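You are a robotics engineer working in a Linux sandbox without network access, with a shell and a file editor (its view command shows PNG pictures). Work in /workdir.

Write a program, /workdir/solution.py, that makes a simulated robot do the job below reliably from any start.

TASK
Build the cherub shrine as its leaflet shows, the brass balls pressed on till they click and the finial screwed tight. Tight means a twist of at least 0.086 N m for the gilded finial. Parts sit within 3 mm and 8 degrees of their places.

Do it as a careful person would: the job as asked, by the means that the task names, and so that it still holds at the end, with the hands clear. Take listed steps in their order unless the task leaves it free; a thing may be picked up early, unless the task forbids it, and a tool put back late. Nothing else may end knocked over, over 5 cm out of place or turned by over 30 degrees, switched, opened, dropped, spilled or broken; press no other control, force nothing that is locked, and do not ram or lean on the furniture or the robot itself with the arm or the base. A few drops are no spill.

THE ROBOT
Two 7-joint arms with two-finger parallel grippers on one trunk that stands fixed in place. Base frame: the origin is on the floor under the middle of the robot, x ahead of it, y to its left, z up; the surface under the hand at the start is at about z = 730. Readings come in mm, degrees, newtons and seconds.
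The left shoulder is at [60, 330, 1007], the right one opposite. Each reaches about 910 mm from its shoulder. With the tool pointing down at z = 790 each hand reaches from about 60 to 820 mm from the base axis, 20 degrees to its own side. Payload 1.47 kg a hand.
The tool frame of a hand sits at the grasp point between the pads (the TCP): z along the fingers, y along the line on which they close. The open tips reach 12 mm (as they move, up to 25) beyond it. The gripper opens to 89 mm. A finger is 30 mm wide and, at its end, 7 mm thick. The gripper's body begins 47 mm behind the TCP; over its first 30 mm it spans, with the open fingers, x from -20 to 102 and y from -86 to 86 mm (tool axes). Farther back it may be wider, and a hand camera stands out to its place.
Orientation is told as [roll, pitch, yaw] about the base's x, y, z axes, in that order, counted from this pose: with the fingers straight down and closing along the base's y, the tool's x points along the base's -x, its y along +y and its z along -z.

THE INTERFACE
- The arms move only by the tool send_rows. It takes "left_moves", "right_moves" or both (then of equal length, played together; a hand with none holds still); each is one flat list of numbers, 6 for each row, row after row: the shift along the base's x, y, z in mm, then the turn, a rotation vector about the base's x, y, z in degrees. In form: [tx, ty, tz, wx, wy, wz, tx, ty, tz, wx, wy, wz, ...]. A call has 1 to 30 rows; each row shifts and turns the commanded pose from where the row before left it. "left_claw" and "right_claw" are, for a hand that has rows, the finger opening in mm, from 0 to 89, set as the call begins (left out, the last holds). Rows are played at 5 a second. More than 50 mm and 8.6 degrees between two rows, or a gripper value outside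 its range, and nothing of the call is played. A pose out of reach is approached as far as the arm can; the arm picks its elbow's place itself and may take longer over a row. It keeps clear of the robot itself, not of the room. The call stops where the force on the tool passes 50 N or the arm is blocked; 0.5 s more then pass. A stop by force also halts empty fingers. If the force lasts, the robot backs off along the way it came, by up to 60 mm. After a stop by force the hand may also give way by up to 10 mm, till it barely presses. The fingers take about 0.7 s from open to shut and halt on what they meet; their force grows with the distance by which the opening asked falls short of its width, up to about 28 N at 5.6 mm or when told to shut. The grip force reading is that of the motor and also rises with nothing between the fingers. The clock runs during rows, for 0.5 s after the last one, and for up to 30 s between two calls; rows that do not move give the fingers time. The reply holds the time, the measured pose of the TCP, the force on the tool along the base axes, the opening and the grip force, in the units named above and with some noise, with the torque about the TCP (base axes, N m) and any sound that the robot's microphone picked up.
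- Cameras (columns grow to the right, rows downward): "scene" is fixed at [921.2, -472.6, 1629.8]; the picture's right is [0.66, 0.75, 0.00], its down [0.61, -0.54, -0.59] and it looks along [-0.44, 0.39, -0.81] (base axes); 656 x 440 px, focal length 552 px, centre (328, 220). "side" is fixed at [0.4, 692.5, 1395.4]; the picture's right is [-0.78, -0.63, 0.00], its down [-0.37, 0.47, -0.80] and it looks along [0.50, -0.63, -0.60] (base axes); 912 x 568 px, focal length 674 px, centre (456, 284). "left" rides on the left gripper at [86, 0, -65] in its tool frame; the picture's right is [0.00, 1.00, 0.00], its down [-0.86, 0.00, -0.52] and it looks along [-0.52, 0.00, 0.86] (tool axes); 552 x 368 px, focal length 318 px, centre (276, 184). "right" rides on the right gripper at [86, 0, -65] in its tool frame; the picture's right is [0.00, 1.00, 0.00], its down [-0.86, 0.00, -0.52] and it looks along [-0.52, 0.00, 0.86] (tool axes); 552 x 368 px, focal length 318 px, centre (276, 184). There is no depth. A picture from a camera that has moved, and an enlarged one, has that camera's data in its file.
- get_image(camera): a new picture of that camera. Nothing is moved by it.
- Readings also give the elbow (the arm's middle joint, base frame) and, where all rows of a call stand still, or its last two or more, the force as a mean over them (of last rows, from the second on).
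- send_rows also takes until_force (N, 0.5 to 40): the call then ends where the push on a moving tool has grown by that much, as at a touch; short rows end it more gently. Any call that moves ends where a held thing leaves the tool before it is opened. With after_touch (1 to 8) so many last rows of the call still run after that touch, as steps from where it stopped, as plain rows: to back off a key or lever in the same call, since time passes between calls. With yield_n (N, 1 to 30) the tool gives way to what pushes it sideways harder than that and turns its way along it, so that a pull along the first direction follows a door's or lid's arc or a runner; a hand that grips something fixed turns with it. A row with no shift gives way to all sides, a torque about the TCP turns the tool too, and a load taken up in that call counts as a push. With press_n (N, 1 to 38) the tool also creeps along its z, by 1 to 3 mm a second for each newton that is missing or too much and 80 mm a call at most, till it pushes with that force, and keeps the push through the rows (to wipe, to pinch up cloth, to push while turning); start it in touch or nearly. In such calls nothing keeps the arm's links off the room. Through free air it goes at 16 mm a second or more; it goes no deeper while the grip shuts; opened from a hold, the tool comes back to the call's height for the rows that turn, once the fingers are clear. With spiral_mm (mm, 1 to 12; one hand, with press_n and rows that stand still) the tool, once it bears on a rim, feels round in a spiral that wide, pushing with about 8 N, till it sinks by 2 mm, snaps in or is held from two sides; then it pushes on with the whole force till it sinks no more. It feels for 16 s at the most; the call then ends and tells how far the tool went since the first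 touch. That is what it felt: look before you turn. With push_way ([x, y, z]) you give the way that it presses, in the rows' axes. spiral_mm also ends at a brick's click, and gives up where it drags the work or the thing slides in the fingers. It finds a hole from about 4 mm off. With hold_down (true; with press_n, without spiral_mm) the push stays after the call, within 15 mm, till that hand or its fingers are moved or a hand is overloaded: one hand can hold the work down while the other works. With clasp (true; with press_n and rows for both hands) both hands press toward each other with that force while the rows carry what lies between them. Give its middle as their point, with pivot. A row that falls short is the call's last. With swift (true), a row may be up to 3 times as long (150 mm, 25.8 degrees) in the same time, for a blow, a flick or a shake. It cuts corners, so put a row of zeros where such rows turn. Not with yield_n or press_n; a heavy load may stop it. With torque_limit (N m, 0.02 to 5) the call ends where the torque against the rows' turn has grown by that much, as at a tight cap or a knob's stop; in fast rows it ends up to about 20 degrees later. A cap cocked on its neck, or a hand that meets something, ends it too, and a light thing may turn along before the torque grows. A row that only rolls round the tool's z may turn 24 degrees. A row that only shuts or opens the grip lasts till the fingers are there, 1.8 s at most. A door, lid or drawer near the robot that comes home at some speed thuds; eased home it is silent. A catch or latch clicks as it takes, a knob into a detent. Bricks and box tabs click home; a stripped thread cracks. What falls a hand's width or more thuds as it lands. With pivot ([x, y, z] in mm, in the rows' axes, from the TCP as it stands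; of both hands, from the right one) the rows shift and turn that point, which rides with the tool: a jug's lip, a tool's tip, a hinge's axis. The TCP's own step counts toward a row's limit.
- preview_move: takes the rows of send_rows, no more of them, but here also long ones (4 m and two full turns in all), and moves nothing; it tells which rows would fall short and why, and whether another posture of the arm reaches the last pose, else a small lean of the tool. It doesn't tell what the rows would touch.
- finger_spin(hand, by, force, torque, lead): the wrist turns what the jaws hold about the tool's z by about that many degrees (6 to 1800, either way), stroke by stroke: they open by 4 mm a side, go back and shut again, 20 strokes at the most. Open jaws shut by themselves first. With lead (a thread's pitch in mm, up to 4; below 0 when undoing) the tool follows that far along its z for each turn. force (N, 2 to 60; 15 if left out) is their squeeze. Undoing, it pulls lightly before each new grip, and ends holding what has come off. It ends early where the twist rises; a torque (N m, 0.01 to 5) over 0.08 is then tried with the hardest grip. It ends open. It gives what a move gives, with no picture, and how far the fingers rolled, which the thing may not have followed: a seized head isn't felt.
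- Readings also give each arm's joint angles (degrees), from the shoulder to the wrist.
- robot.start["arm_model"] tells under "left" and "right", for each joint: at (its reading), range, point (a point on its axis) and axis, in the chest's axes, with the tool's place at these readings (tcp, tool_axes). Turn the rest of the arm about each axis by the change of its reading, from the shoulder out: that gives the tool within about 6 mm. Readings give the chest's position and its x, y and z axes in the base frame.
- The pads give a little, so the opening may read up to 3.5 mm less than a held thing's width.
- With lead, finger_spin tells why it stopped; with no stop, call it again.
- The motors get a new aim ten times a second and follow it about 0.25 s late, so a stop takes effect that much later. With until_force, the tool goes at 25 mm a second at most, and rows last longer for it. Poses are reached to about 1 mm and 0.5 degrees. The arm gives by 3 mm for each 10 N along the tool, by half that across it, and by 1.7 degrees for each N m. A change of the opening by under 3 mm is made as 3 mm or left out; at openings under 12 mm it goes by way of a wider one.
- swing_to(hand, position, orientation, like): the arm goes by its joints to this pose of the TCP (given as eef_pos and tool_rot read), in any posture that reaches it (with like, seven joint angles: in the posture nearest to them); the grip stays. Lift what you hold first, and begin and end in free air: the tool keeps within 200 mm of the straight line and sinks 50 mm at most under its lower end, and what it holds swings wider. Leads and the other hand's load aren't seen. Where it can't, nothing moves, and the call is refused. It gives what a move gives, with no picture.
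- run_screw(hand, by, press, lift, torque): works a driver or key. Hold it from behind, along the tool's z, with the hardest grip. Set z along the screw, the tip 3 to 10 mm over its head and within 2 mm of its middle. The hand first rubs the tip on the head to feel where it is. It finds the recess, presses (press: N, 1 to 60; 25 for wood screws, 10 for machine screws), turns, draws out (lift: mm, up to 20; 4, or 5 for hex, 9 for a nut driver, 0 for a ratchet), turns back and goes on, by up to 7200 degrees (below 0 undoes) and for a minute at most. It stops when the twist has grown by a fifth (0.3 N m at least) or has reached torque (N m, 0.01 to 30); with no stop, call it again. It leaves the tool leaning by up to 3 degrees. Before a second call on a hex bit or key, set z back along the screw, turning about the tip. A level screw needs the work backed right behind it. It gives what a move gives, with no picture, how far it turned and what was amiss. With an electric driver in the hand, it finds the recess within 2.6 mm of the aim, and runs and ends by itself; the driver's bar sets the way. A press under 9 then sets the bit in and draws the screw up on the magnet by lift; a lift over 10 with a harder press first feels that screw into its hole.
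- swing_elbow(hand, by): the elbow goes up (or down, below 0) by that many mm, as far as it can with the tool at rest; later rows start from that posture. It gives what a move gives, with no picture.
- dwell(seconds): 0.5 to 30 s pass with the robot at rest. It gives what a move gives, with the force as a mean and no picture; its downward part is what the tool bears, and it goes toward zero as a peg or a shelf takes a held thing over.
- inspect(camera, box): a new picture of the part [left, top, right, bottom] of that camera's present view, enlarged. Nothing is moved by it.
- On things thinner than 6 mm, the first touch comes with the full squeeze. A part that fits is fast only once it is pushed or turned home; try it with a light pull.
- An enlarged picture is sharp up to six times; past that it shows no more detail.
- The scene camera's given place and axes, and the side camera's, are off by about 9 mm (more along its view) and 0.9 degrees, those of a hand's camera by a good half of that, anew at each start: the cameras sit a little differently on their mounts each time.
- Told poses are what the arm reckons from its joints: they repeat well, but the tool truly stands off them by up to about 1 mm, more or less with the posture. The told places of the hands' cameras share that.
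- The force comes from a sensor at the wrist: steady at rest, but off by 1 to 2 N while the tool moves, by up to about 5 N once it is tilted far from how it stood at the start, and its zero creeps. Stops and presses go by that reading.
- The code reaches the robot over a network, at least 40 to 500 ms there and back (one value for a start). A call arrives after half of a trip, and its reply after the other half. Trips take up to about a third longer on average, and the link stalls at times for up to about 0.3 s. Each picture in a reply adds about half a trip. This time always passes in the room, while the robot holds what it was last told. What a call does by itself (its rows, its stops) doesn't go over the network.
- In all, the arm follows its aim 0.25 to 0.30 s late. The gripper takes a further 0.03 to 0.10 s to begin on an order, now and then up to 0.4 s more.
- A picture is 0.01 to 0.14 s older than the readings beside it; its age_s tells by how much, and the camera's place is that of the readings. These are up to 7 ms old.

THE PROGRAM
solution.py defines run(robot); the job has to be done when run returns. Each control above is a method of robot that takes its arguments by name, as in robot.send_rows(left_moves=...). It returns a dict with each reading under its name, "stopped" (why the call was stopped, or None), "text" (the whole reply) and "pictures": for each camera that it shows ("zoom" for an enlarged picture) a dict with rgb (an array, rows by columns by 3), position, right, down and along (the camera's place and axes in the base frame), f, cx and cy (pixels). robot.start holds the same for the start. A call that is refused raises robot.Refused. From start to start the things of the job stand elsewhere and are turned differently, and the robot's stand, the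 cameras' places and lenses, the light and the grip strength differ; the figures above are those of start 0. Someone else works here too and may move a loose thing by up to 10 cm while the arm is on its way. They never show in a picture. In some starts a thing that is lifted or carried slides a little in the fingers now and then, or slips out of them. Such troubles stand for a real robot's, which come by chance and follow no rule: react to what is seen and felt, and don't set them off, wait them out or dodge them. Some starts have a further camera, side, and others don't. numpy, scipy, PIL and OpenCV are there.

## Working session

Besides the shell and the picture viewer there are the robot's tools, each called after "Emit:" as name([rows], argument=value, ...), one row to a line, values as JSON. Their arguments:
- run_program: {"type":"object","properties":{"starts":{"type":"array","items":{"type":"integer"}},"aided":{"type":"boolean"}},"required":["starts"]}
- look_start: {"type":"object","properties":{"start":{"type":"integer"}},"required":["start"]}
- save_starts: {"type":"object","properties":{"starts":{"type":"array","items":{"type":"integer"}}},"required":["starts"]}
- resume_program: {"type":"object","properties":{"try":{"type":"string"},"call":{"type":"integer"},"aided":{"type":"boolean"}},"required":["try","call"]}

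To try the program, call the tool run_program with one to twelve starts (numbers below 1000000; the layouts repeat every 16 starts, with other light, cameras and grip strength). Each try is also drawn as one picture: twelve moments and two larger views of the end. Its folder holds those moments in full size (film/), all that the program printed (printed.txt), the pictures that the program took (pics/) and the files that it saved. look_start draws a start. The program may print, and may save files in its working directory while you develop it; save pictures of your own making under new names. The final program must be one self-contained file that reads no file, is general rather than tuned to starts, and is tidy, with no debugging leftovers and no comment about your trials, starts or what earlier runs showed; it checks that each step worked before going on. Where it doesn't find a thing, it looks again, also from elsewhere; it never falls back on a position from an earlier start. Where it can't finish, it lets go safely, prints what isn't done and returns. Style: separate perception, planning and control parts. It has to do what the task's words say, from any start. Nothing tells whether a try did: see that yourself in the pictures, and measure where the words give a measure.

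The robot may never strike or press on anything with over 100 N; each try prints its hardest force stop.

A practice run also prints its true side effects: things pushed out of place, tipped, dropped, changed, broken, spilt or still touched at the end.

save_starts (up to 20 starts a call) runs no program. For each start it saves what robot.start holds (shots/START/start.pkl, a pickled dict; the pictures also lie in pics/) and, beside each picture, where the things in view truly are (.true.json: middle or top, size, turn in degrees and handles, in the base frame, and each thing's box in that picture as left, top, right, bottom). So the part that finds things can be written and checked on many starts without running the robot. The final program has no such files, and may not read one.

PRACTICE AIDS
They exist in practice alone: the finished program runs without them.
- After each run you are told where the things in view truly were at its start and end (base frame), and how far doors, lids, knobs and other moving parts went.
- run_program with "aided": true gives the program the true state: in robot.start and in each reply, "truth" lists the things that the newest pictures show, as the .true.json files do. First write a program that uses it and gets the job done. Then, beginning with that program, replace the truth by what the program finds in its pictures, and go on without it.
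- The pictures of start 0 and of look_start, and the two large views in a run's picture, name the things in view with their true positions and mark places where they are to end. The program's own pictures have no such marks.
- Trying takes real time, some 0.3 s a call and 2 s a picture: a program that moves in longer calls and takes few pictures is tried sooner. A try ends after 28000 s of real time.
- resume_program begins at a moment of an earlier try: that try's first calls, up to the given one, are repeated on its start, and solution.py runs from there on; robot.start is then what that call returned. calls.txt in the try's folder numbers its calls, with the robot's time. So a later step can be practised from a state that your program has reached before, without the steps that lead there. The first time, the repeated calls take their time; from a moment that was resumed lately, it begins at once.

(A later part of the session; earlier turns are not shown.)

```bash
cd /workdir; cat > /tmp/a.py <<'E'
import pickle, json, glob
import numpy as np
s=pickle.load(open('shots/0/start.pkl','rb'))
for k,v in s.items():
    if k=='pictures':
        for c,p in v.items(): print(c,{a:(b if a!='rgb' else (b.shape,b.dtype)) for a,b in p.items()})
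    else: print(k,repr(v))
for i in range(16):
    s=pickle.load(open(f'shots/{i}/start.pkl','rb'))
    print('-----',i,s['left_eef_pos'],s['right_eef_pos'],s['left_tool_rot'],s.get('chest position'),list(s['pictures']))
    seen={}
    for f in glob.glob(f'shots/{i}/pics/*.true.json'):
        d=json.load(open(f))
        for t in d['things']:
            seen[(t['name'],tuple(t.get('centre',t.get('top'))))]=t
    for k,t in sorted(seen.items()):
        print('  ',t['name'],t['centre'],t['size'],t['yaw'],t['tilt'],t['foot_top_z'],[x for x in t if x not in('name','centre','size','yaw','tilt','foot_top_z','box')])
E
python3 /tmp/a.py
```

```text
stopped None
text 'time_s: 0.0\nleft_eef_pos: [434.3, 160.1, 1011.9]\nleft_tool_rot: [0.0, 0.0, 0.1]\nleft_force: [0.0, 0.0, 0.0]\nleft_wrist_torque: [0.0, 0.0, 0.0]\nleft_finger_gap: 88.7\nleft_grip_force: 0.0\nleft_joint angles: [39.5, -13.1, -13.7, 122.9, -3.3, 69.9, -152.7]\nleft_elbow: [54.9, 350.0, 1303.9]\nright_eef_pos: [447.1, -226.2, 1070.3]\nright_tool_rot: [0.0, 0.0, 0.1]\nright_force: [0.0, 0.0, 0.0]\nright_wrist_torque: [0.0, 0.0, 0.0]\nright_finger_gap: 88.7\nright_grip_force: 0.1\nright_joint angles: [97.8, -42.1, -58.2, 113.3, -34.8, 91.7, -133.6]\nright_elbow: [127.9, -498.1, 1243.0]\nchest position: [0.0, -0.2, 1006.7]\nchest axes: [[1.0, 0.0004, 0.0], [-0.0004, 1.0, 0.0], [0.0, 0.0, 1.0]]'
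time_s 0.0
left_eef_pos [434.3, 160.1, 1011.9]
left_tool_rot [0.0, 0.0, 0.1]
left_force [0.0, 0.0, 0.0]
left_wrist_torque [0.0, 0.0, 0.0]
left_finger_gap 88.7
left_grip_force 0.0
left_joint angles [39.5, -13.1, -13.7, 122.9, -3.3, 69.9, -152.7]
left_elbow [54.9, 350.0, 1303.9]
right_eef_pos [447.1, -226.2, 1070.3]
right_tool_rot [0.0, 0.0, 0.1]
right_force [0.0, 0.0, 0.0]
right_wrist_torque [0.0, 0.0, 0.0]
right_finger_gap 88.7
right_grip_force 0.1
right_joint angles [97.8, -42.1, -58.2, 113.3, -34.8, 91.7, -133.6]
right_elbow [127.9, -498.1, 1243.0]
chest position [0.0, -0.2, 1006.7]
chest axes [[1.0, 0.0004, 0.0], [-0.0004, 1.0, 0.0], [0.0, 0.0, 1.0]]
scene {'position': array([ 921.2, -472.6, 1629.8]), 'right': array([0.6616, 0.7498, 0.    ]), 'down': array([ 0.6065, -0.5352, -0.588 ]), 'along': array([-0.4409,  0.389 , -0.8089]), 'f': 552.2, 'cx': 328.0, 'cy': 220.0, 'age_s': 0.127, 'rgb': ((440, 656, 3), dtype('uint8'))}
right {'position': array([ 360.4, -227.1, 1135.7]), 'right': array([-0.0028,  1.    , -0.0023]), 'down': array([0.8563, 0.0036, 0.5166]), 'along': array([ 5.166e-01, -5.000e-04, -8.563e-01]), 'f': 318.2, 'cx': 276.0, 'cy': 184.0, 'age_s': 0.045, 'rgb': ((368, 552, 3), dtype('uint8'))}
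left {'position': array([ 347. ,  159.4, 1076.5]), 'right': array([-9.0e-04,  1.0e+00, -1.7e-03]), 'down': array([0.8565, 0.0016, 0.5162]), 'along': array([ 0.5162, -0.0009, -0.8565]), 'f': 318.2, 'cx': 276.0, 'cy': 184.0, 'age_s': 0.022, 'rgb': ((368, 552, 3), dtype('uint8'))}
side {'position': array([4.0000e-01, 6.9250e+02, 1.3954e+03]), 'right': array([-0.78  , -0.6258,  0.    ]), 'down': array([-0.3738,  0.4659, -0.802 ]), 'along': array([ 0.5019, -0.6255, -0.5973]), 'f': 673.6, 'cx': 456.0, 'cy': 284.0, 'age_s': 0.095, 'rgb': ((568, 912, 3), dtype('uint8'))}
arm_model {'left': {'at': [39.49, -13.07, -13.72, 122.86, -3.27, 69.86, -152.73], 'range': [[-175.0, 175.0], [-116.0, 118.0], [-175.0, 175.0], [-3.0, 181.0], [-175.0, 175.0], [-95.0, 178.0], [-175.0, 175.0]], 'point': [[60.0, 330.0, 0.0], [60.0, 330.0, 0.0], [8.9, 372.1, 285.4], [55.1, 350.1, 296.9], [366.8, 194.7, 251.7], [366.8, 194.7, 251.7], [434.4, 159.9, 154.8]], 'axis': [[0.0, 0.0, -1.0], [0.6359, 0.7718, 0.0], [0.1745, -0.1438, -0.9741], [0.4394, 0.8967, -0.0536], [-0.8348, 0.4297, 0.3441], [0.4576, 0.8891, -0.0001], [-0.0001, 0.0002, 1.0]], 'slides': [False, False, False, False, False, False, False], 'tcp': [434.4, 159.9, 5.0], 'tool_axes': [[-1.0, -0.0006, -0.0001], [-0.0006, 1.0, -0.0002], [0.0001, -0.0002, -1.0]]}, 'right': {'at': [97.84, -42.07, -58.18, 113.33, -34.78, 91.74, -133.6], 'range': [[-175.0, 175.0], [-116.0, 118.0], [-175.0, 175.0], [-3.0, 181.0], [-175.0, 175.0], [-95.0, 178.0], [-175.0, 175.0]], 'point': [[60.0, -330.0, 0.0], [60.0, -330.0, 0.0], [86.8, -524.5, 217.5], [128.2, -498.1, 236.0], [394.4, -281.4, 310.1], [394.4, -281.4, 310.1], [446.8, -226.3, 213.1]], 'axis': [[0.0, 0.0, 1.0], [-0.9906, -0.1365, 0.0], [0.0914, -0.6638, 0.7423], [-0.6083, 0.5529, 0.5694], [0.6877, 0.7254, 0.0304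], [-0.7257, 0.688, -0.001], [0.0007, -0.0007, -1.0]], 'slides': [False, False, False, False, False, False, False], 'tcp': [446.9, -226.4, 63.3], 'tool_axes': [[-1.0, -0.0021, -0.0007], [-0.0021, 1.0, -0.0007], [0.0007, -0.0007, -1.0]]}}
----- 0 [434.3, 160.1, 1011.9] [447.1, -226.2, 1070.3] [0.0, 0.0, 0.1] [0.0, -0.2, 1006.7] ['scene', 'right', 'left', 'side']
   black deck [458.0, 214.0, 757.0] [164.0, 84.0, 30.0] 164.0 0 [742.0, 772.0] []
   black plinth [530.0, -47.0, 777.0] [190.0, 140.0, 70.0] -27.0 0 [742.0, 812.0] []
   candle cup [378.0, -85.0, 753.0] [22.0, 22.0, 23.0] -155.0 0 [742.0, 765.0] []
   candle cup [565.0, -245.0, 753.0] [22.0, 22.0, 23.0] 52.0 0 [742.0, 765.0] []
   cherub panel [608.0, -349.0, 807.0] [94.0, 16.0, 131.0] -91.0 0 [742.0, 873.0] []
   gilded timer case [636.0, 278.0, 816.0] [140.0, 50.0, 148.0] -100.0 0 [742.0, 890.0] []
   halo cog [618.0, 161.0, 748.0] [37.0, 37.0, 12.0] 108.0 0 [742.0, 754.0] []
   little candle [345.0, -230.0, 766.0] [14.0, 14.0, 49.0] 93.0 0 [742.0, 791.0] []
   little candle [519.0, -403.0, 766.0] [14.0, 14.0, 49.0] 27.0 0 [742.0, 791.0] []
   oval medallion [531.0, -338.0, 764.0] [56.0, 8.0, 44.0] -91.0 0 [742.0, 786.0] []
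   resin wing [533.0, -220.0, 775.0] [65.0, 6.0, 68.0] -91.0 3 [739.0, 811.0] []
   resin wing [603.0, -221.0, 775.0] [65.0, 6.0, 68.0] -91.0 3 [739.0, 811.0] []
   turned leg [287.0, 326.0, 740.0] [21.0, 21.0, 30.0] 85.0 90 [726.0, 755.0] []
   turned leg [350.0, -2.0, 757.0] [21.0, 21.0, 30.0] -106.0 0 [742.0, 772.0] []
   turned leg [401.0, 126.0, 757.0] [21.0, 21.0, 30.0] 95.0 0 [742.0, 772.0] []
   turned leg [485.0, 315.0, 757.0] [21.0, 21.0, 30.0] 76.0 0 [742.0, 772.0] []
----- 1 [413.7, 206.6, 1062.0] [440.8, -144.6, 1063.9] [0.1, 0.1, -0.2] [-0.0, 0.1, 1007.0] ['scene', 'right', 'left', 'side']
   black deck [446.0, 289.0, 757.0] [164.0, 84.0, 30.0] 10.0 0 [742.0, 772.0] []
   black plinth [525.0, 50.0, 777.0] [190.0, 140.0, 70.0] -90.0 0 [742.0, 812.0] []
   candle cup [391.0, -1.0, 753.0] [22.0, 22.0, 23.0] 172.0 0 [742.0, 765.0] []
   candle cup [611.0, -346.0, 742.0] [22.0, 22.0, 23.0] 98.0 0 [730.0, 753.0] []
   cherub panel [617.0, -250.0, 807.0] [94.0, 16.0, 131.0] -90.0 0 [742.0, 873.0] []
   gilded timer case [634.0, 394.0, 816.0] [140.0, 50.0, 148.0] 62.0 0 [742.0, 890.0] []
   halo cog [632.0, 161.0, 748.0] [37.0, 37.0, 12.0] 159.0 0 [742.0, 754.0] []
   little candle [346.0, -170.0, 766.0] [14.0, 14.0, 49.0] -177.0 0 [742.0, 791.0] []
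   little candle [466.0, -137.0, 766.0] [14.0, 14.0, 49.0] 149.0 0 [742.0, 791.0] []
   oval medallion [540.0, -240.0, 764.0] [56.0, 8.0, 44.0] -90.0 0 [742.0, 786.0] []
   resin wing [540.0, -122.0, 775.0] [65.0, 6.0, 68.0] -90.0 3 [739.0, 811.0] []
   resin wing [610.0, -122.0, 775.0] [65.0, 6.0, 68.0] -90.0 3 [739.0, 811.0] []
   turned leg [372.0, 104.0, 757.0] [21.0, 21.0, 30.0] -66.0 0 [742.0, 772.0] []
   turned leg [440.0, 404.0, 757.0] [21.0, 21.0, 30.0] -154.0 0 [742.0, 772.0] []
   turned leg [539.0, 387.0, 757.0] [21.0, 21.0, 30.0] -4.0 0 [742.0, 772.0] []
   turned leg [573.0, 212.0, 757.0] [21.0, 21.0, 30.0] -30.0 0 [742.0, 772.0] []
----- 2 [451.4, 100.2, 987.6] [487.4, -295.3, 1009.1] [0.0, 0.0, 0.0] [-0.1, -0.2, 1007.1] ['scene', 'right', 'left', 'side']
   black deck [324.0, 97.0, 757.0] [164.0, 84.0, 30.0] 175.0 0 [742.0, 772.0] []
   black plinth [475.0, -100.0, 777.0] [190.0, 140.0, 70.0] -90.0 0 [742.0, 812.0] []
   candle cup [448.0, -504.0, 742.0] [22.0, 22.0, 23.0] 99.0 0 [730.0, 753.0] []
   candle cup [629.0, -446.0, 742.0] [22.0, 22.0, 23.0] 32.0 0 [730.0, 753.0] []
   cherub panel [567.0, -400.0, 807.0] [94.0, 16.0, 131.0] -90.0 0 [742.0, 873.0] []
   gilded timer case [599.0, 206.0, 816.0] [140.0, 50.0, 148.0] 100.0 0 [742.0, 890.0] []
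   halo cog [354.0, 244.0, 748.0] [37.0, 37.0, 12.0] 175.0 0 [742.0, 754.0] []
   little candle [333.0, -378.0, 766.0] [14.0, 14.0, 49.0] -18.0 0 [742.0, 791.0] []
   little candle [341.0, -101.0, 766.0] [14.0, 14.0, 49.0] 8.0 0 [742.0, 791.0] []
   oval medallion [490.0, -390.0, 764.0] [56.0, 8.0, 44.0] -90.0 0 [742.0, 786.0] []
   resin wing [490.0, -272.0, 775.0] [65.0, 6.0, 68.0] -90.0 3 [739.0, 811.0] []
   resin wing [560.0, -272.0, 775.0] [65.0, 6.0, 68.0] -90.0 3 [739.0, 811.0] []
   turned leg [289.0, -44.0, 757.0] [21.0, 21.0, 30.0] 175.0 0 [742.0, 772.0] []
   turned leg [309.0, 305.0, 740.0] [21.0, 21.0, 30.0] -7.0 90 [726.0, 755.0] []
   turned leg [342.0, -36.0, 757.0] [21.0, 21.0, 30.0] -154.0 0 [742.0, 772.0] []
   turned leg [429.0, 247.0, 757.0] [21.0, 21.0, 30.0] -162.0 0 [742.0, 772.0] []
----- 3 [503.0, 100.4, 999.8] [416.2, -262.7, 1018.0] [0.0, 0.0, 0.2] [-0.0, -0.1, 1007.1] ['scene', 'right', 'left', 'side']
   black deck [495.0, 417.0, 757.0] [164.0, 84.0, 30.0] -88.0 0 [742.0, 772.0] []
   black plinth [575.0, 50.0, 777.0] [190.0, 140.0, 70.0] -90.0 0 [742.0, 812.0] []
   candle cup [466.0, -349.0, 742.0] [22.0, 22.0, 23.0] 28.0 0 [730.0, 753.0] []
   candle cup [481.0, -220.0, 753.0] [22.0, 22.0, 23.0] -33.0 0 [742.0, 765.0] []
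   cherub panel [667.0, -250.0, 807.0] [94.0, 16.0, 131.0] -90.0 0 [742.0, 873.0] []
   gilded timer case [815.0, 352.0, 755.0] [140.0, 50.0, 148.0] 79.0 90 [730.0, 780.0] []
   halo cog [376.0, 281.0, 748.0] [37.0, 37.0, 12.0] -108.0 0 [742.0, 754.0] []
   little candle [416.0, -200.0, 766.0] [14.0, 14.0, 49.0] 165.0 0 [742.0, 791.0] []
   little candle [647.0, -354.0, 737.0] [14.0, 14.0, 49.0] -180.0 90 [728.0, 745.0] []
   oval medallion [590.0, -240.0, 764.0] [56.0, 8.0, 44.0] -90.0 0 [742.0, 786.0] []
   resin wing [590.0, -122.0, 775.0] [65.0, 6.0, 68.0] -90.0 3 [739.0, 811.0] []
   resin wing [660.0, -122.0, 775.0] [65.0, 6.0, 68.0] -90.0 3 [739.0, 811.0] []
   turned leg [346.0, 110.0, 740.0] [21.0, 21.0, 30.0] 89.0 90 [728.0, 753.0] []
   turned leg [376.0, 201.0, 757.0] [21.0, 21.0, 30.0] 137.0 0 [742.0, 772.0] []
   turned leg [400.0, 467.0, 740.0] [21.0, 21.0, 30.0] 177.0 90 [728.0, 753.0] []
   turned leg [404.0, 361.0, 757.0] [21.0, 21.0, 30.0] -43.0 0 [742.0, 772.0] []
----- 4 [436.4, 154.2, 1071.4] [418.3, -198.2, 1042.4] [0.0, 0.0, 0.0] [-0.0, 0.0, 1007.0] ['scene', 'right', 'left', 'side']
   black deck [591.0, 299.0, 757.0] [164.0, 84.0, 30.0] -8.0 0 [742.0, 772.0] []
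   black plinth [620.0, -19.0, 777.0] [190.0, 140.0, 70.0] -169.0 0 [742.0, 812.0] []
   candle cup [549.0, -411.0, 742.0] [22.0, 22.0, 23.0] 100.0 0 [730.0, 753.0] []
   candle cup [798.0, -175.0, 753.0] [22.0, 22.0, 23.0] -127.0 0 [742.0, 765.0] []
   cherub panel [767.0, -300.0, 807.0] [94.0, 16.0, 131.0] -90.0 0 [742.0, 873.0] []
   gilded timer case [738.0, 199.0, 816.0] [140.0, 50.0, 148.0] -1.0 0 [742.0, 890.0] []
   halo cog [790.0, 90.0, 748.0] [37.0, 37.0, 12.0] 83.0 0 [742.0, 754.0] []
   little candle [510.0, -195.0, 766.0] [14.0, 14.0, 49.0] 80.0 0 [742.0, 791.0] []
   little candle [630.0, -206.0, 766.0] [14.0, 14.0, 49.0] -23.0 0 [742.0, 791.0] []
   oval medallion [690.0, -290.0, 764.0] [56.0, 8.0, 44.0] -90.0 0 [742.0, 786.0] []
   resin wing [690.0, -172.0, 775.0] [65.0, 6.0, 68.0] -90.0 3 [739.0, 811.0] []
   resin wing [760.0, -172.0, 775.0] [65.0, 6.0, 68.0] -90.0 3 [739.0, 811.0] []
   turned leg [443.0, 237.0, 740.0] [21.0, 21.0, 30.0] 90.0 90 [726.0, 755.0] []
   turned leg [477.0, 282.0, 757.0] [21.0, 21.0, 30.0] 1.0 0 [742.0, 772.0] []
   turned leg [601.0, 159.0, 757.0] [21.0, 21.0, 30.0] -171.0 0 [742.0, 772.0] []
   turned leg [656.0, 394.0, 741.0] [21.0, 21.0, 30.0] 3.0 90 [730.0, 752.0] []
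----- 5 [373.5, 274.3, 1082.8] [455.4, -80.6, 1003.5] [-0.1, -0.1, 0.0] [0.1, -0.2, 1007.0] ['scene', 'right', 'left', 'side']
   black deck [513.0, 308.0, 757.0] [164.0, 84.0, 30.0] -15.0 0 [742.0, 772.0] []
   black plinth [606.0, 28.0, 777.0] [190.0, 140.0, 70.0] -10.0 0 [742.0, 812.0] []
   candle cup [418.0, -37.0, 753.0] [22.0, 22.0, 23.0] 135.0 0 [742.0, 765.0] []
   candle cup [426.0, 35.0, 753.0] [22.0, 22.0, 23.0] -63.0 0 [742.0, 765.0] []
   cherub panel [667.0, -250.0, 807.0] [94.0, 16.0, 131.0] -90.0 0 [742.0, 873.0] []
   gilded timer case [591.0, 540.0, 755.0] [140.0, 50.0, 148.0] -174.0 90 [730.0, 780.0] []
   halo cog [377.0, 177.0, 748.0] [37.0, 37.0, 12.0] 85.0 0 [742.0, 754.0] []
   little candle [558.0, -82.0, 766.0] [14.0, 14.0, 49.0] 56.0 0 [742.0, 791.0] []
   little candle [602.0, -293.0, 766.0] [14.0, 14.0, 49.0] 7.0 0 [742.0, 791.0] []
   oval medallion [590.0, -240.0, 764.0] [56.0, 8.0, 44.0] -90.0 0 [742.0, 786.0] []
   resin wing [590.0, -122.0, 775.0] [65.0, 6.0, 68.0] -90.0 3 [739.0, 811.0] []
   resin wing [660.0, -122.0, 775.0] [65.0, 6.0, 68.0] -90.0 3 [739.0, 811.0] []
   turned leg [397.0, 408.0, 757.0] [21.0, 21.0, 30.0] 30.0 0 [742.0, 772.0] []
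   turned leg [450.0, 99.0, 757.0] [21.0, 21.0, 30.0] 73.0 0 [742.0, 772.0] []
   turned leg [696.0, 197.0, 757.0] [21.0, 21.0, 30.0] -44.0 0 [742.0, 772.0] []
   turned leg [703.0, 243.0, 757.0] [21.0, 21.0, 30.0] -168.0 0 [742.0, 772.0] []
----- 6 [390.2, 30.2, 1093.1] [446.3, -399.9, 1002.2] [0.0, 0.0, 0.0] [-0.1, 0.1, 1007.1] ['scene', 'right', 'left', 'side']
   black deck [483.0, 178.0, 757.0] [164.0, 84.0, 30.0] -91.0 0 [742.0, 772.0] []
   black plinth [525.0, -48.0, 777.0] [190.0, 140.0, 70.0] -91.0 0 [742.0, 812.0] []
   candle cup [410.0, -219.0, 753.0] [22.0, 22.0, 23.0] -13.0 0 [742.0, 765.0] []
   candle cup [411.0, -294.0, 753.0] [22.0, 22.0, 23.0] -134.0 0 [742.0, 765.0] []
   cherub panel [613.0, -349.0, 807.0] [94.0, 16.0, 131.0] -91.0 0 [742.0, 873.0] []
   gilded timer case [592.0, 182.0, 816.0] [140.0, 50.0, 148.0] -107.0 0 [742.0, 890.0] []
   halo cog [476.0, 315.0, 748.0] [37.0, 37.0, 12.0] -142.0 0 [742.0, 754.0] []
   little candle [574.0, -168.0, 766.0] [14.0, 14.0, 49.0] 63.0 0 [742.0, 791.0] []
   little candle [626.0, -98.0, 766.0] [14.0, 14.0, 49.0] 28.0 0 [742.0, 791.0] []
   oval medallion [536.0, -338.0, 764.0] [56.0, 8.0, 44.0] -91.0 0 [742.0, 786.0] []
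   resin wing [538.0, -220.0, 775.0] [65.0, 6.0, 68.0] -91.0 3 [739.0, 811.0] []
   resin wing [608.0, -221.0, 775.0] [65.0, 6.0, 68.0] -91.0 3 [739.0, 811.0] []
   turned leg [333.0, 286.0, 757.0] [21.0, 21.0, 30.0] 115.0 0 [742.0, 772.0] []
   turned leg [347.0, 238.0, 757.0] [21.0, 21.0, 30.0] 64.0 0 [742.0, 772.0] []
   turned leg [374.0, -33.0, 757.0] [21.0, 21.0, 30.0] 125.0 0 [742.0, 772.0] []
   turned leg [558.0, 356.0, 740.0] [21.0, 21.0, 30.0] 177.0 90 [728.0, 753.0] []
----- 7 [455.2, 83.9, 1003.6] [472.0, -326.8, 1021.2] [0.0, 0.0, 0.0] [-0.1, 0.1, 1007.0] ['scene', 'right', 'left', 'side']
   black deck [430.0, 175.0, 757.0] [164.0, 84.0, 30.0] -90.0 0 [742.0, 772.0] []
   black plinth [475.0, -50.0, 777.0] [190.0, 140.0, 70.0] -90.0 0 [742.0, 812.0] []
   candle cup [368.0, -434.0, 742.0] [22.0, 22.0, 23.0] -140.0 0 [730.0, 753.0] []
   candle cup [541.0, -451.0, 742.0] [22.0, 22.0, 23.0] -177.0 0 [730.0, 753.0] []
   cherub panel [567.0, -350.0, 807.0] [94.0, 16.0, 131.0] -90.0 0 [742.0, 873.0] []
   gilded timer case [573.0, 281.0, 816.0] [140.0, 50.0, 148.0] -73.0 0 [742.0, 890.0] []
   halo cog [590.0, -22.0, 748.0] [37.0, 37.0, 12.0] -173.0 0 [742.0, 754.0] []
   little candle [345.0, -238.0, 766.0] [14.0, 14.0, 49.0] 34.0 0 [742.0, 791.0] []
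   little candle [438.0, -453.0, 737.0] [14.0, 14.0, 49.0] 0.0 90 [727.0, 747.0] []
   oval medallion [490.0, -340.0, 764.0] [56.0, 8.0, 44.0] -90.0 0 [742.0, 786.0] []
   resin wing [490.0, -222.0, 775.0] [65.0, 6.0, 68.0] -90.0 3 [739.0, 811.0] []
   resin wing [560.0, -222.0, 775.0] [65.0, 6.0, 68.0] -90.0 3 [739.0, 811.0] []
   turned leg [297.0, 96.0, 757.0] [21.0, 21.0, 30.0] 22.0 0 [742.0, 772.0] []
   turned leg [330.0, 239.0, 757.0] [21.0, 21.0, 30.0] 88.0 0 [742.0, 772.0] []
   turned leg [496.0, 349.0, 740.0] [21.0, 21.0, 30.0] -6.0 90 [728.0, 753.0] []
   turned leg [564.0, 105.0, 757.0] [21.0, 21.0, 30.0] 173.0 0 [742.0, 772.0] []
----- 8 [458.5, 330.2, 983.7] [509.9, -105.2, 999.6] [0.0, 0.0, 0.1] [-0.0, 0.1, 1007.0] ['scene', 'right', 'left', 'side']
   black deck [424.0, 324.0, 757.0] [164.0, 84.0, 30.0] -89.0 0 [742.0, 772.0] []
   black plinth [472.0, 100.0, 777.0] [190.0, 140.0, 70.0] -89.0 0 [742.0, 812.0] []
   candle cup [337.0, -301.0, 741.0] [22.0, 22.0, 23.0] 178.0 90 [726.0, 756.0] []
   candle cup [357.0, -92.0, 753.0] [22.0, 22.0, 23.0] -6.0 0 [742.0, 765.0] []
   cherub panel [567.0, -199.0, 807.0] [94.0, 16.0, 131.0] -89.0 0 [742.0, 873.0] []
   gilded timer case [556.0, 434.0, 816.0] [140.0, 50.0, 148.0] 31.0 0 [742.0, 890.0] []
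   halo cog [508.0, 236.0, 748.0] [37.0, 37.0, 12.0] -166.0 0 [742.0, 754.0] []
   little candle [302.0, -35.0, 766.0] [14.0, 14.0, 49.0] 171.0 0 [742.0, 791.0] []
   little candle [334.0, -198.0, 766.0] [14.0, 14.0, 49.0] 20.0 0 [742.0, 791.0] []
   oval medallion [490.0, -190.0, 764.0] [56.0, 8.0, 44.0] -89.0 0 [742.0, 786.0] []
   resin wing [489.0, -72.0, 775.0] [65.0, 6.0, 68.0] -89.0 3 [739.0, 811.0] []
   resin wing [559.0, -71.0, 775.0] [65.0, 6.0, 68.0] -89.0 3 [739.0, 811.0] []
   turned leg [274.0, 177.0, 757.0] [21.0, 21.0, 30.0] 131.0 0 [742.0, 772.0] []
   turned leg [281.0, 108.0, 757.0] [21.0, 21.0, 30.0] 108.0 0 [742.0, 772.0] []
   turned leg [313.0, 464.0, 757.0] [21.0, 21.0, 30.0] 88.0 0 [742.0, 772.0] []
   turned leg [368.0, 147.0, 757.0] [21.0, 21.0, 30.0] -175.0 0 [742.0, 772.0] []
----- 9 [426.9, 178.5, 1007.7] [418.1, -198.3, 1023.3] [0.0, 0.0, 0.0] [0.1, -0.2, 1007.0] ['scene', 'right', 'left', 'side']
   black deck [430.0, 325.0, 757.0] [164.0, 84.0, 30.0] -90.0 0 [742.0, 772.0] []
   black plinth [475.0, 100.0, 777.0] [190.0, 140.0, 70.0] -90.0 0 [742.0, 812.0] []
   candle cup [302.0, -75.0, 753.0] [22.0, 22.0, 23.0] -76.0 0 [742.0, 765.0] []
   candle cup [331.0, -208.0, 753.0] [22.0, 22.0, 23.0] -112.0 0 [742.0, 765.0] []
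   cherub panel [567.0, -200.0, 807.0] [94.0, 16.0, 131.0] -90.0 0 [742.0, 873.0] []
   gilded timer case [592.0, 445.0, 816.0] [140.0, 50.0, 148.0] 135.0 0 [742.0, 890.0] []
   halo cog [532.0, 322.0, 748.0] [37.0, 37.0, 12.0] 119.0 0 [742.0, 754.0] []
   little candle [540.0, -291.0, 754.0] [14.0, 14.0, 49.0] 121.0 0 [730.0, 779.0] []
   little candle [586.0, -27.0, 766.0] [14.0, 14.0, 49.0] -40.0 0 [742.0, 791.0] []
   oval medallion [490.0, -190.0, 764.0] [56.0, 8.0, 44.0] -90.0 0 [742.0, 786.0] []
   resin wing [490.0, -72.0, 775.0] [65.0, 6.0, 68.0] -90.0 3 [739.0, 811.0] []
   resin wing [560.0, -72.0, 775.0] [65.0, 6.0, 68.0] -90.0 3 [739.0, 811.0] []
   turned leg [287.0, 330.0, 757.0] [21.0, 21.0, 30.0] 112.0 0 [742.0, 772.0] []
   turned leg [303.0, 282.0, 757.0] [21.0, 21.0, 30.0] -13.0 0 [742.0, 772.0] []
   turned leg [374.0, 138.0, 757.0] [21.0, 21.0, 30.0] 167.0 0 [742.0, 772.0] []
   turned leg [588.0, 251.0, 757.0] [21.0, 21.0, 30.0] 100.0 0 [742.0, 772.0] []
----- 10 [423.3, 186.3, 1063.4] [436.0, -261.5, 1009.3] [0.0, 0.1, 0.0] [-0.1, 0.1, 1007.1] ['scene', 'right', 'left', 'side']
   black deck [480.0, 225.0, 757.0] [164.0, 84.0, 30.0] -90.0 0 [742.0, 772.0] []
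   black plinth [478.0, 3.0, 777.0] [190.0, 140.0, 70.0] -89.0 0 [742.0, 812.0] []
   candle cup [502.0, -172.0, 753.0] [22.0, 22.0, 23.0] -95.0 0 [742.0, 765.0] []
   candle cup [644.0, -211.0, 753.0] [22.0, 22.0, 23.0] 81.0 0 [742.0, 765.0] []
   cherub panel [617.0, -300.0, 807.0] [94.0, 16.0, 131.0] -90.0 0 [742.0, 873.0] []
   gilded timer case [579.0, 489.0, 755.0] [140.0, 50.0, 148.0] 179.0 90 [730.0, 780.0] []
   halo cog [590.0, 160.0, 748.0] [37.0, 37.0, 12.0] -90.0 0 [742.0, 754.0] []
   little candle [378.0, -97.0, 766.0] [14.0, 14.0, 49.0] -50.0 0 [742.0, 791.0] []
   little candle [570.0, -290.0, 766.0] [14.0, 14.0, 49.0] -105.0 0 [742.0, 791.0] []
   oval medallion [540.0, -290.0, 764.0] [56.0, 8.0, 44.0] -90.0 0 [742.0, 786.0] []
   resin wing [540.0, -172.0, 775.0] [65.0, 6.0, 68.0] -90.0 3 [739.0, 811.0] []
   resin wing [610.0, -172.0, 775.0] [65.0, 6.0, 68.0] -90.0 3 [739.0, 811.0] []
   turned leg [355.0, 51.0, 757.0] [21.0, 21.0, 30.0] -64.0 0 [742.0, 772.0] []
   turned leg [358.0, 223.0, 757.0] [21.0, 21.0, 30.0] -79.0 0 [742.0, 772.0] []
   turned leg [440.0, 342.0, 757.0] [21.0, 21.0, 30.0] 12.0 0 [742.0, 772.0] []
   turned leg [636.0, 138.0, 757.0] [21.0, 21.0, 30.0] -80.0 0 [742.0, 772.0] []
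----- 11 [411.6, 211.5, 1049.0] [437.3, -151.8, 1065.2] [0.0, 0.0, 0.1] [-0.1, -0.0, 1007.0] ['scene', 'right', 'left', 'side']
   black deck [430.0, 325.0, 757.0] [164.0, 84.0, 30.0] -90.0 0 [742.0, 772.0] []
   black plinth [475.0, 100.0, 777.0] [190.0, 140.0, 70.0] -90.0 0 [742.0, 812.0] []
   candle cup [301.0, -103.0, 753.0] [22.0, 22.0, 23.0] -31.0 0 [742.0, 765.0] []
   candle cup [307.0, -234.0, 753.0] [22.0, 22.0, 23.0] -174.0 0 [742.0, 765.0] []
   cherub panel [567.0, -200.0, 807.0] [94.0, 16.0, 131.0] -90.0 0 [742.0, 873.0] []
   gilded timer case [598.0, 467.0, 816.0] [140.0, 50.0, 148.0] 172.0 0 [742.0, 890.0] []
   halo cog [562.0, 260.0, 748.0] [37.0, 37.0, 12.0] -94.0 0 [742.0, 754.0] []
   little candle [452.0, -293.0, 754.0] [14.0, 14.0, 49.0] -83.0 0 [730.0, 779.0] []
   little candle [582.0, 41.0, 766.0] [14.0, 14.0, 49.0] -28.0 0 [742.0, 791.0] []
   oval medallion [490.0, -190.0, 764.0] [56.0, 8.0, 44.0] -90.0 0 [742.0, 786.0] []
   resin wing [490.0, -72.0, 775.0] [65.0, 6.0, 68.0] -90.0 3 [739.0, 811.0] []
   resin wing [560.0, -72.0, 775.0] [65.0, 6.0, 68.0] -90.0 3 [739.0, 811.0] []
   turned leg [237.0, 340.0, 740.0] [21.0, 21.0, 30.0] -90.0 90 [726.0, 755.0] []
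   turned leg [239.0, 389.0, 740.0] [21.0, 21.0, 30.0] 91.0 90 [728.0, 753.0] []
   turned leg [242.0, 248.0, 740.0] [21.0, 21.0, 30.0] 88.0 90 [728.0, 753.0] []
   turned leg [385.0, 435.0, 757.0] [21.0, 21.0, 30.0] -176.0 0 [742.0, 772.0] []
----- 12 [484.9, 224.3, 992.7] [447.6, -117.0, 992.0] [0.0, -0.1, 0.1] [-0.0, 0.2, 1007.0] ['scene', 'right', 'left', 'side']
   black deck [480.0, 325.0, 757.0] [164.0, 84.0, 30.0] -90.0 0 [742.0, 772.0] []
   black plinth [448.0, 87.0, 777.0] [190.0, 140.0, 70.0] -5.0 0 [742.0, 812.0] []
   candle cup [377.0, -168.0, 753.0] [22.0, 22.0, 23.0] -142.0 0 [742.0, 765.0] []
   candle cup [551.0, -313.0, 742.0] [22.0, 22.0, 23.0] -176.0 0 [730.0, 753.0] []
   cherub panel [617.0, -200.0, 807.0] [94.0, 16.0, 131.0] -90.0 0 [742.0, 873.0] []
   gilded timer case [657.0, 385.0, 816.0] [140.0, 50.0, 148.0] 145.0 0 [742.0, 890.0] []
   halo cog [603.0, 265.0, 748.0] [37.0, 37.0, 12.0] -78.0 0 [742.0, 754.0] []
   little candle [606.0, -300.0, 737.0] [14.0, 14.0, 49.0] 180.0 90 [727.0, 747.0] []
   little candle [607.0, -9.0, 766.0] [14.0, 14.0, 49.0] -117.0 0 [742.0, 791.0] []
   oval medallion [540.0, -190.0, 764.0] [56.0, 8.0, 44.0] -90.0 0 [742.0, 786.0] []
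   resin wing [540.0, -72.0, 775.0] [65.0, 6.0, 68.0] -90.0 3 [739.0, 811.0] []
   resin wing [610.0, -72.0, 775.0] [65.0, 6.0, 68.0] -90.0 3 [739.0, 811.0] []
   turned leg [288.0, 210.0, 740.0] [21.0, 21.0, 30.0] -86.0 90 [728.0, 753.0] []
   turned leg [327.0, 278.0, 757.0] [21.0, 21.0, 30.0] 174.0 0 [742.0, 772.0] []
   turned leg [349.0, 365.0, 757.0] [21.0, 21.0, 30.0] -173.0 0 [742.0, 772.0] []
   turned leg [409.0, 303.0, 757.0] [21.0, 21.0, 30.0] -117.0 0 [742.0, 772.0] []
----- 13 [446.3, 123.7, 993.3] [426.6, -180.5, 1012.4] [0.1, 0.1, 0.1] [-0.1, -0.2, 1007.0] ['scene', 'right', 'left', 'side']
   black deck [480.0, 275.0, 757.0] [164.0, 84.0, 30.0] -90.0 0 [742.0, 772.0] []
   black plinth [537.0, 29.0, 777.0] [190.0, 140.0, 70.0] 2.0 0 [742.0, 812.0] []
   candle cup [350.0, -353.0, 742.0] [22.0, 22.0, 23.0] 1.0 0 [730.0, 753.0] []
   candle cup [628.0, -348.0, 741.0] [22.0, 22.0, 23.0] 0.0 90 [727.0, 755.0] []
   cherub panel [617.0, -250.0, 807.0] [94.0, 16.0, 131.0] -90.0 0 [742.0, 873.0] []
   gilded timer case [615.0, 384.0, 816.0] [140.0, 50.0, 148.0] 11.0 0 [742.0, 890.0] []
   halo cog [634.0, 167.0, 748.0] [37.0, 37.0, 12.0] 44.0 0 [742.0, 754.0] []
   little candle [369.0, 23.0, 766.0] [14.0, 14.0, 49.0] -167.0 0 [742.0, 791.0] []
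   little candle [506.0, -312.0, 766.0] [14.0, 14.0, 49.0] 64.0 0 [742.0, 791.0] []
   oval medallion [540.0, -240.0, 764.0] [56.0, 8.0, 44.0] -90.0 0 [742.0, 786.0] []
   resin wing [540.0, -122.0, 775.0] [65.0, 6.0, 68.0] -90.0 3 [739.0, 811.0] []
   resin wing [610.0, -122.0, 775.0] [65.0, 6.0, 68.0] -90.0 3 [739.0, 811.0] []
   turned leg [299.0, 237.0, 741.0] [21.0, 21.0, 30.0] -85.0 90 [728.0, 753.0] []
   turned leg [393.0, 157.0, 757.0] [21.0, 21.0, 30.0] -33.0 0 [742.0, 772.0] []
   turned leg [501.0, 404.0, 757.0] [21.0, 21.0, 30.0] 73.0 0 [742.0, 772.0] []
   turned leg [578.0, 132.0, 757.0] [21.0, 21.0, 30.0] -45.0 0 [742.0, 772.0] []
----- 14 [435.5, 156.7, 996.5] [393.9, -243.1, 1076.2] [0.0, 0.0, 0.1] [0.1, -0.0, 1006.9] ['scene', 'right', 'left', 'side']
   black deck [514.0, 337.0, 757.0] [164.0, 84.0, 30.0] 93.0 0 [742.0, 772.0] []
   black plinth [396.0, 18.0, 777.0] [190.0, 140.0, 70.0] 13.0 0 [742.0, 812.0] []
   candle cup [421.0, -338.0, 742.0] [22.0, 22.0, 23.0] -45.0 0 [730.0, 753.0] []
   candle cup [642.0, -34.0, 753.0] [22.0, 22.0, 23.0] 92.0 0 [742.0, 765.0] []
   cherub panel [617.0, -250.0, 807.0] [94.0, 16.0, 131.0] -90.0 0 [742.0, 873.0] []
   gilded timer case [602.0, 335.0, 816.0] [140.0, 50.0, 148.0] -90.0 0 [742.0, 890.0] []
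   halo cog [612.0, 145.0, 748.0] [37.0, 37.0, 12.0] 159.0 0 [742.0, 754.0] []
   little candle [478.0, -360.0, 754.0] [14.0, 14.0, 49.0] 18.0 0 [730.0, 779.0] []
   little candle [532.0, -179.0, 766.0] [14.0, 14.0, 49.0] 89.0 0 [742.0, 791.0] []
   oval medallion [540.0, -240.0, 764.0] [56.0, 8.0, 44.0] -90.0 0 [742.0, 786.0] []
   resin wing [540.0, -122.0, 775.0] [65.0, 6.0, 68.0] -90.0 3 [739.0, 811.0] []
   resin wing [610.0, -122.0, 775.0] [65.0, 6.0, 68.0] -90.0 3 [739.0, 811.0] []
   turned leg [339.0, 156.0, 757.0] [21.0, 21.0, 30.0] -133.0 0 [742.0, 772.0] []
   turned leg [355.0, 306.0, 757.0] [21.0, 21.0, 30.0] -47.0 0 [742.0, 772.0] []
   turned leg [427.0, 145.0, 757.0] [21.0, 21.0, 30.0] -96.0 0 [742.0, 772.0] []
   turned leg [564.0, 194.0, 757.0] [21.0, 21.0, 30.0] -23.0 0 [742.0, 772.0] []
----- 15 [440.5, 142.5, 1045.8] [553.8, -329.7, 994.4] [0.0, 0.1, 0.1] [0.2, 0.1, 1007.1] ['scene', 'right', 'left', 'side']
   black deck [530.0, 175.0, 757.0] [164.0, 84.0, 30.0] -90.0 0 [742.0, 772.0] []
   black plinth [487.0, -61.0, 777.0] [190.0, 140.0, 70.0] 180.0 0 [742.0, 812.0] []
   candle cup [405.0, -262.0, 753.0] [22.0, 22.0, 23.0] 88.0 0 [742.0, 765.0] []
   candle cup [652.0, -435.0, 742.0] [22.0, 22.0, 23.0] -84.0 0 [730.0, 753.0] []
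   cherub panel [667.0, -350.0, 807.0] [94.0, 16.0, 131.0] -90.0 0 [742.0, 873.0] []
   gilded timer case [684.0, 276.0, 816.0] [140.0, 50.0, 148.0] -22.0 0 [742.0, 890.0] []
   halo cog [640.0, 110.0, 748.0] [37.0, 37.0, 12.0] -90.0 0 [742.0, 754.0] []
   little candle [463.0, -380.0, 766.0] [14.0, 14.0, 49.0] -149.0 0 [742.0, 791.0] []
   little candle [506.0, -449.0, 737.0] [14.0, 14.0, 49.0] 0.0 90 [728.0, 745.0] []
   oval medallion [590.0, -340.0, 764.0] [56.0, 8.0, 44.0] -90.0 0 [742.0, 786.0] []
   resin wing [590.0, -222.0, 775.0] [65.0, 6.0, 68.0] -90.0 3 [739.0, 811.0] []
   resin wing [660.0, -222.0, 775.0] [65.0, 6.0, 68.0] -90.0 3 [739.0, 811.0] []
   turned leg [334.0, 126.0, 740.0] [21.0, 21.0, 30.0] 90.0 90 [726.0, 755.0] []
   turned leg [344.0, 76.0, 740.0] [21.0, 21.0, 30.0] 87.0 90 [728.0, 753.0] []
   turned leg [435.0, 236.0, 757.0] [21.0, 21.0, 30.0] 141.0 0 [742.0, 772.0] []
   turned leg [551.0, 363.0, 740.0] [21.0, 21.0, 30.0] -2.0 90 [726.0, 755.0] []
```

```bash
cd /workdir; cat > /tmp/m.py <<'E'
from PIL import Image
import pickle
for cam in ['scene','side']:
  for g in range(4):
    ims=[Image.fromarray(pickle.load(open(f'shots/{i}/start.pkl','rb'))['pictures'][cam]['rgb']) for i in range(4*g,4*g+4)]
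    w,h=max(i.size[0] for i in ims),max(i.size[1] for i in ims)
    print(cam,[i.size for i in ims])
    M=Image.new('RGB',(2*w,2*h))
    for k,im in enumerate(ims): M.paste(im,((k%2)*w,(k//2)*h))
    M.save(f'/tmp/{cam}{g}.png')
E
python3 /tmp/m.py
```

```text
scene [(656, 440), (656, 440), (656, 440), (656, 440)]
scene [(656, 440), (656, 440), (656, 440), (656, 440)]
scene [(656, 440), (656, 440), (656, 440), (656, 440)]
scene [(656, 440), (656, 440), (656, 440), (656, 440)]
side [(912, 568), (912, 568), (912, 568), (912, 568)]
side [(912, 568), (912, 568), (912, 568), (912, 568)]
side [(912, 568), (912, 568), (912, 568), (912, 568)]
side [(912, 568), (912, 568), (912, 568), (912, 568)]
```

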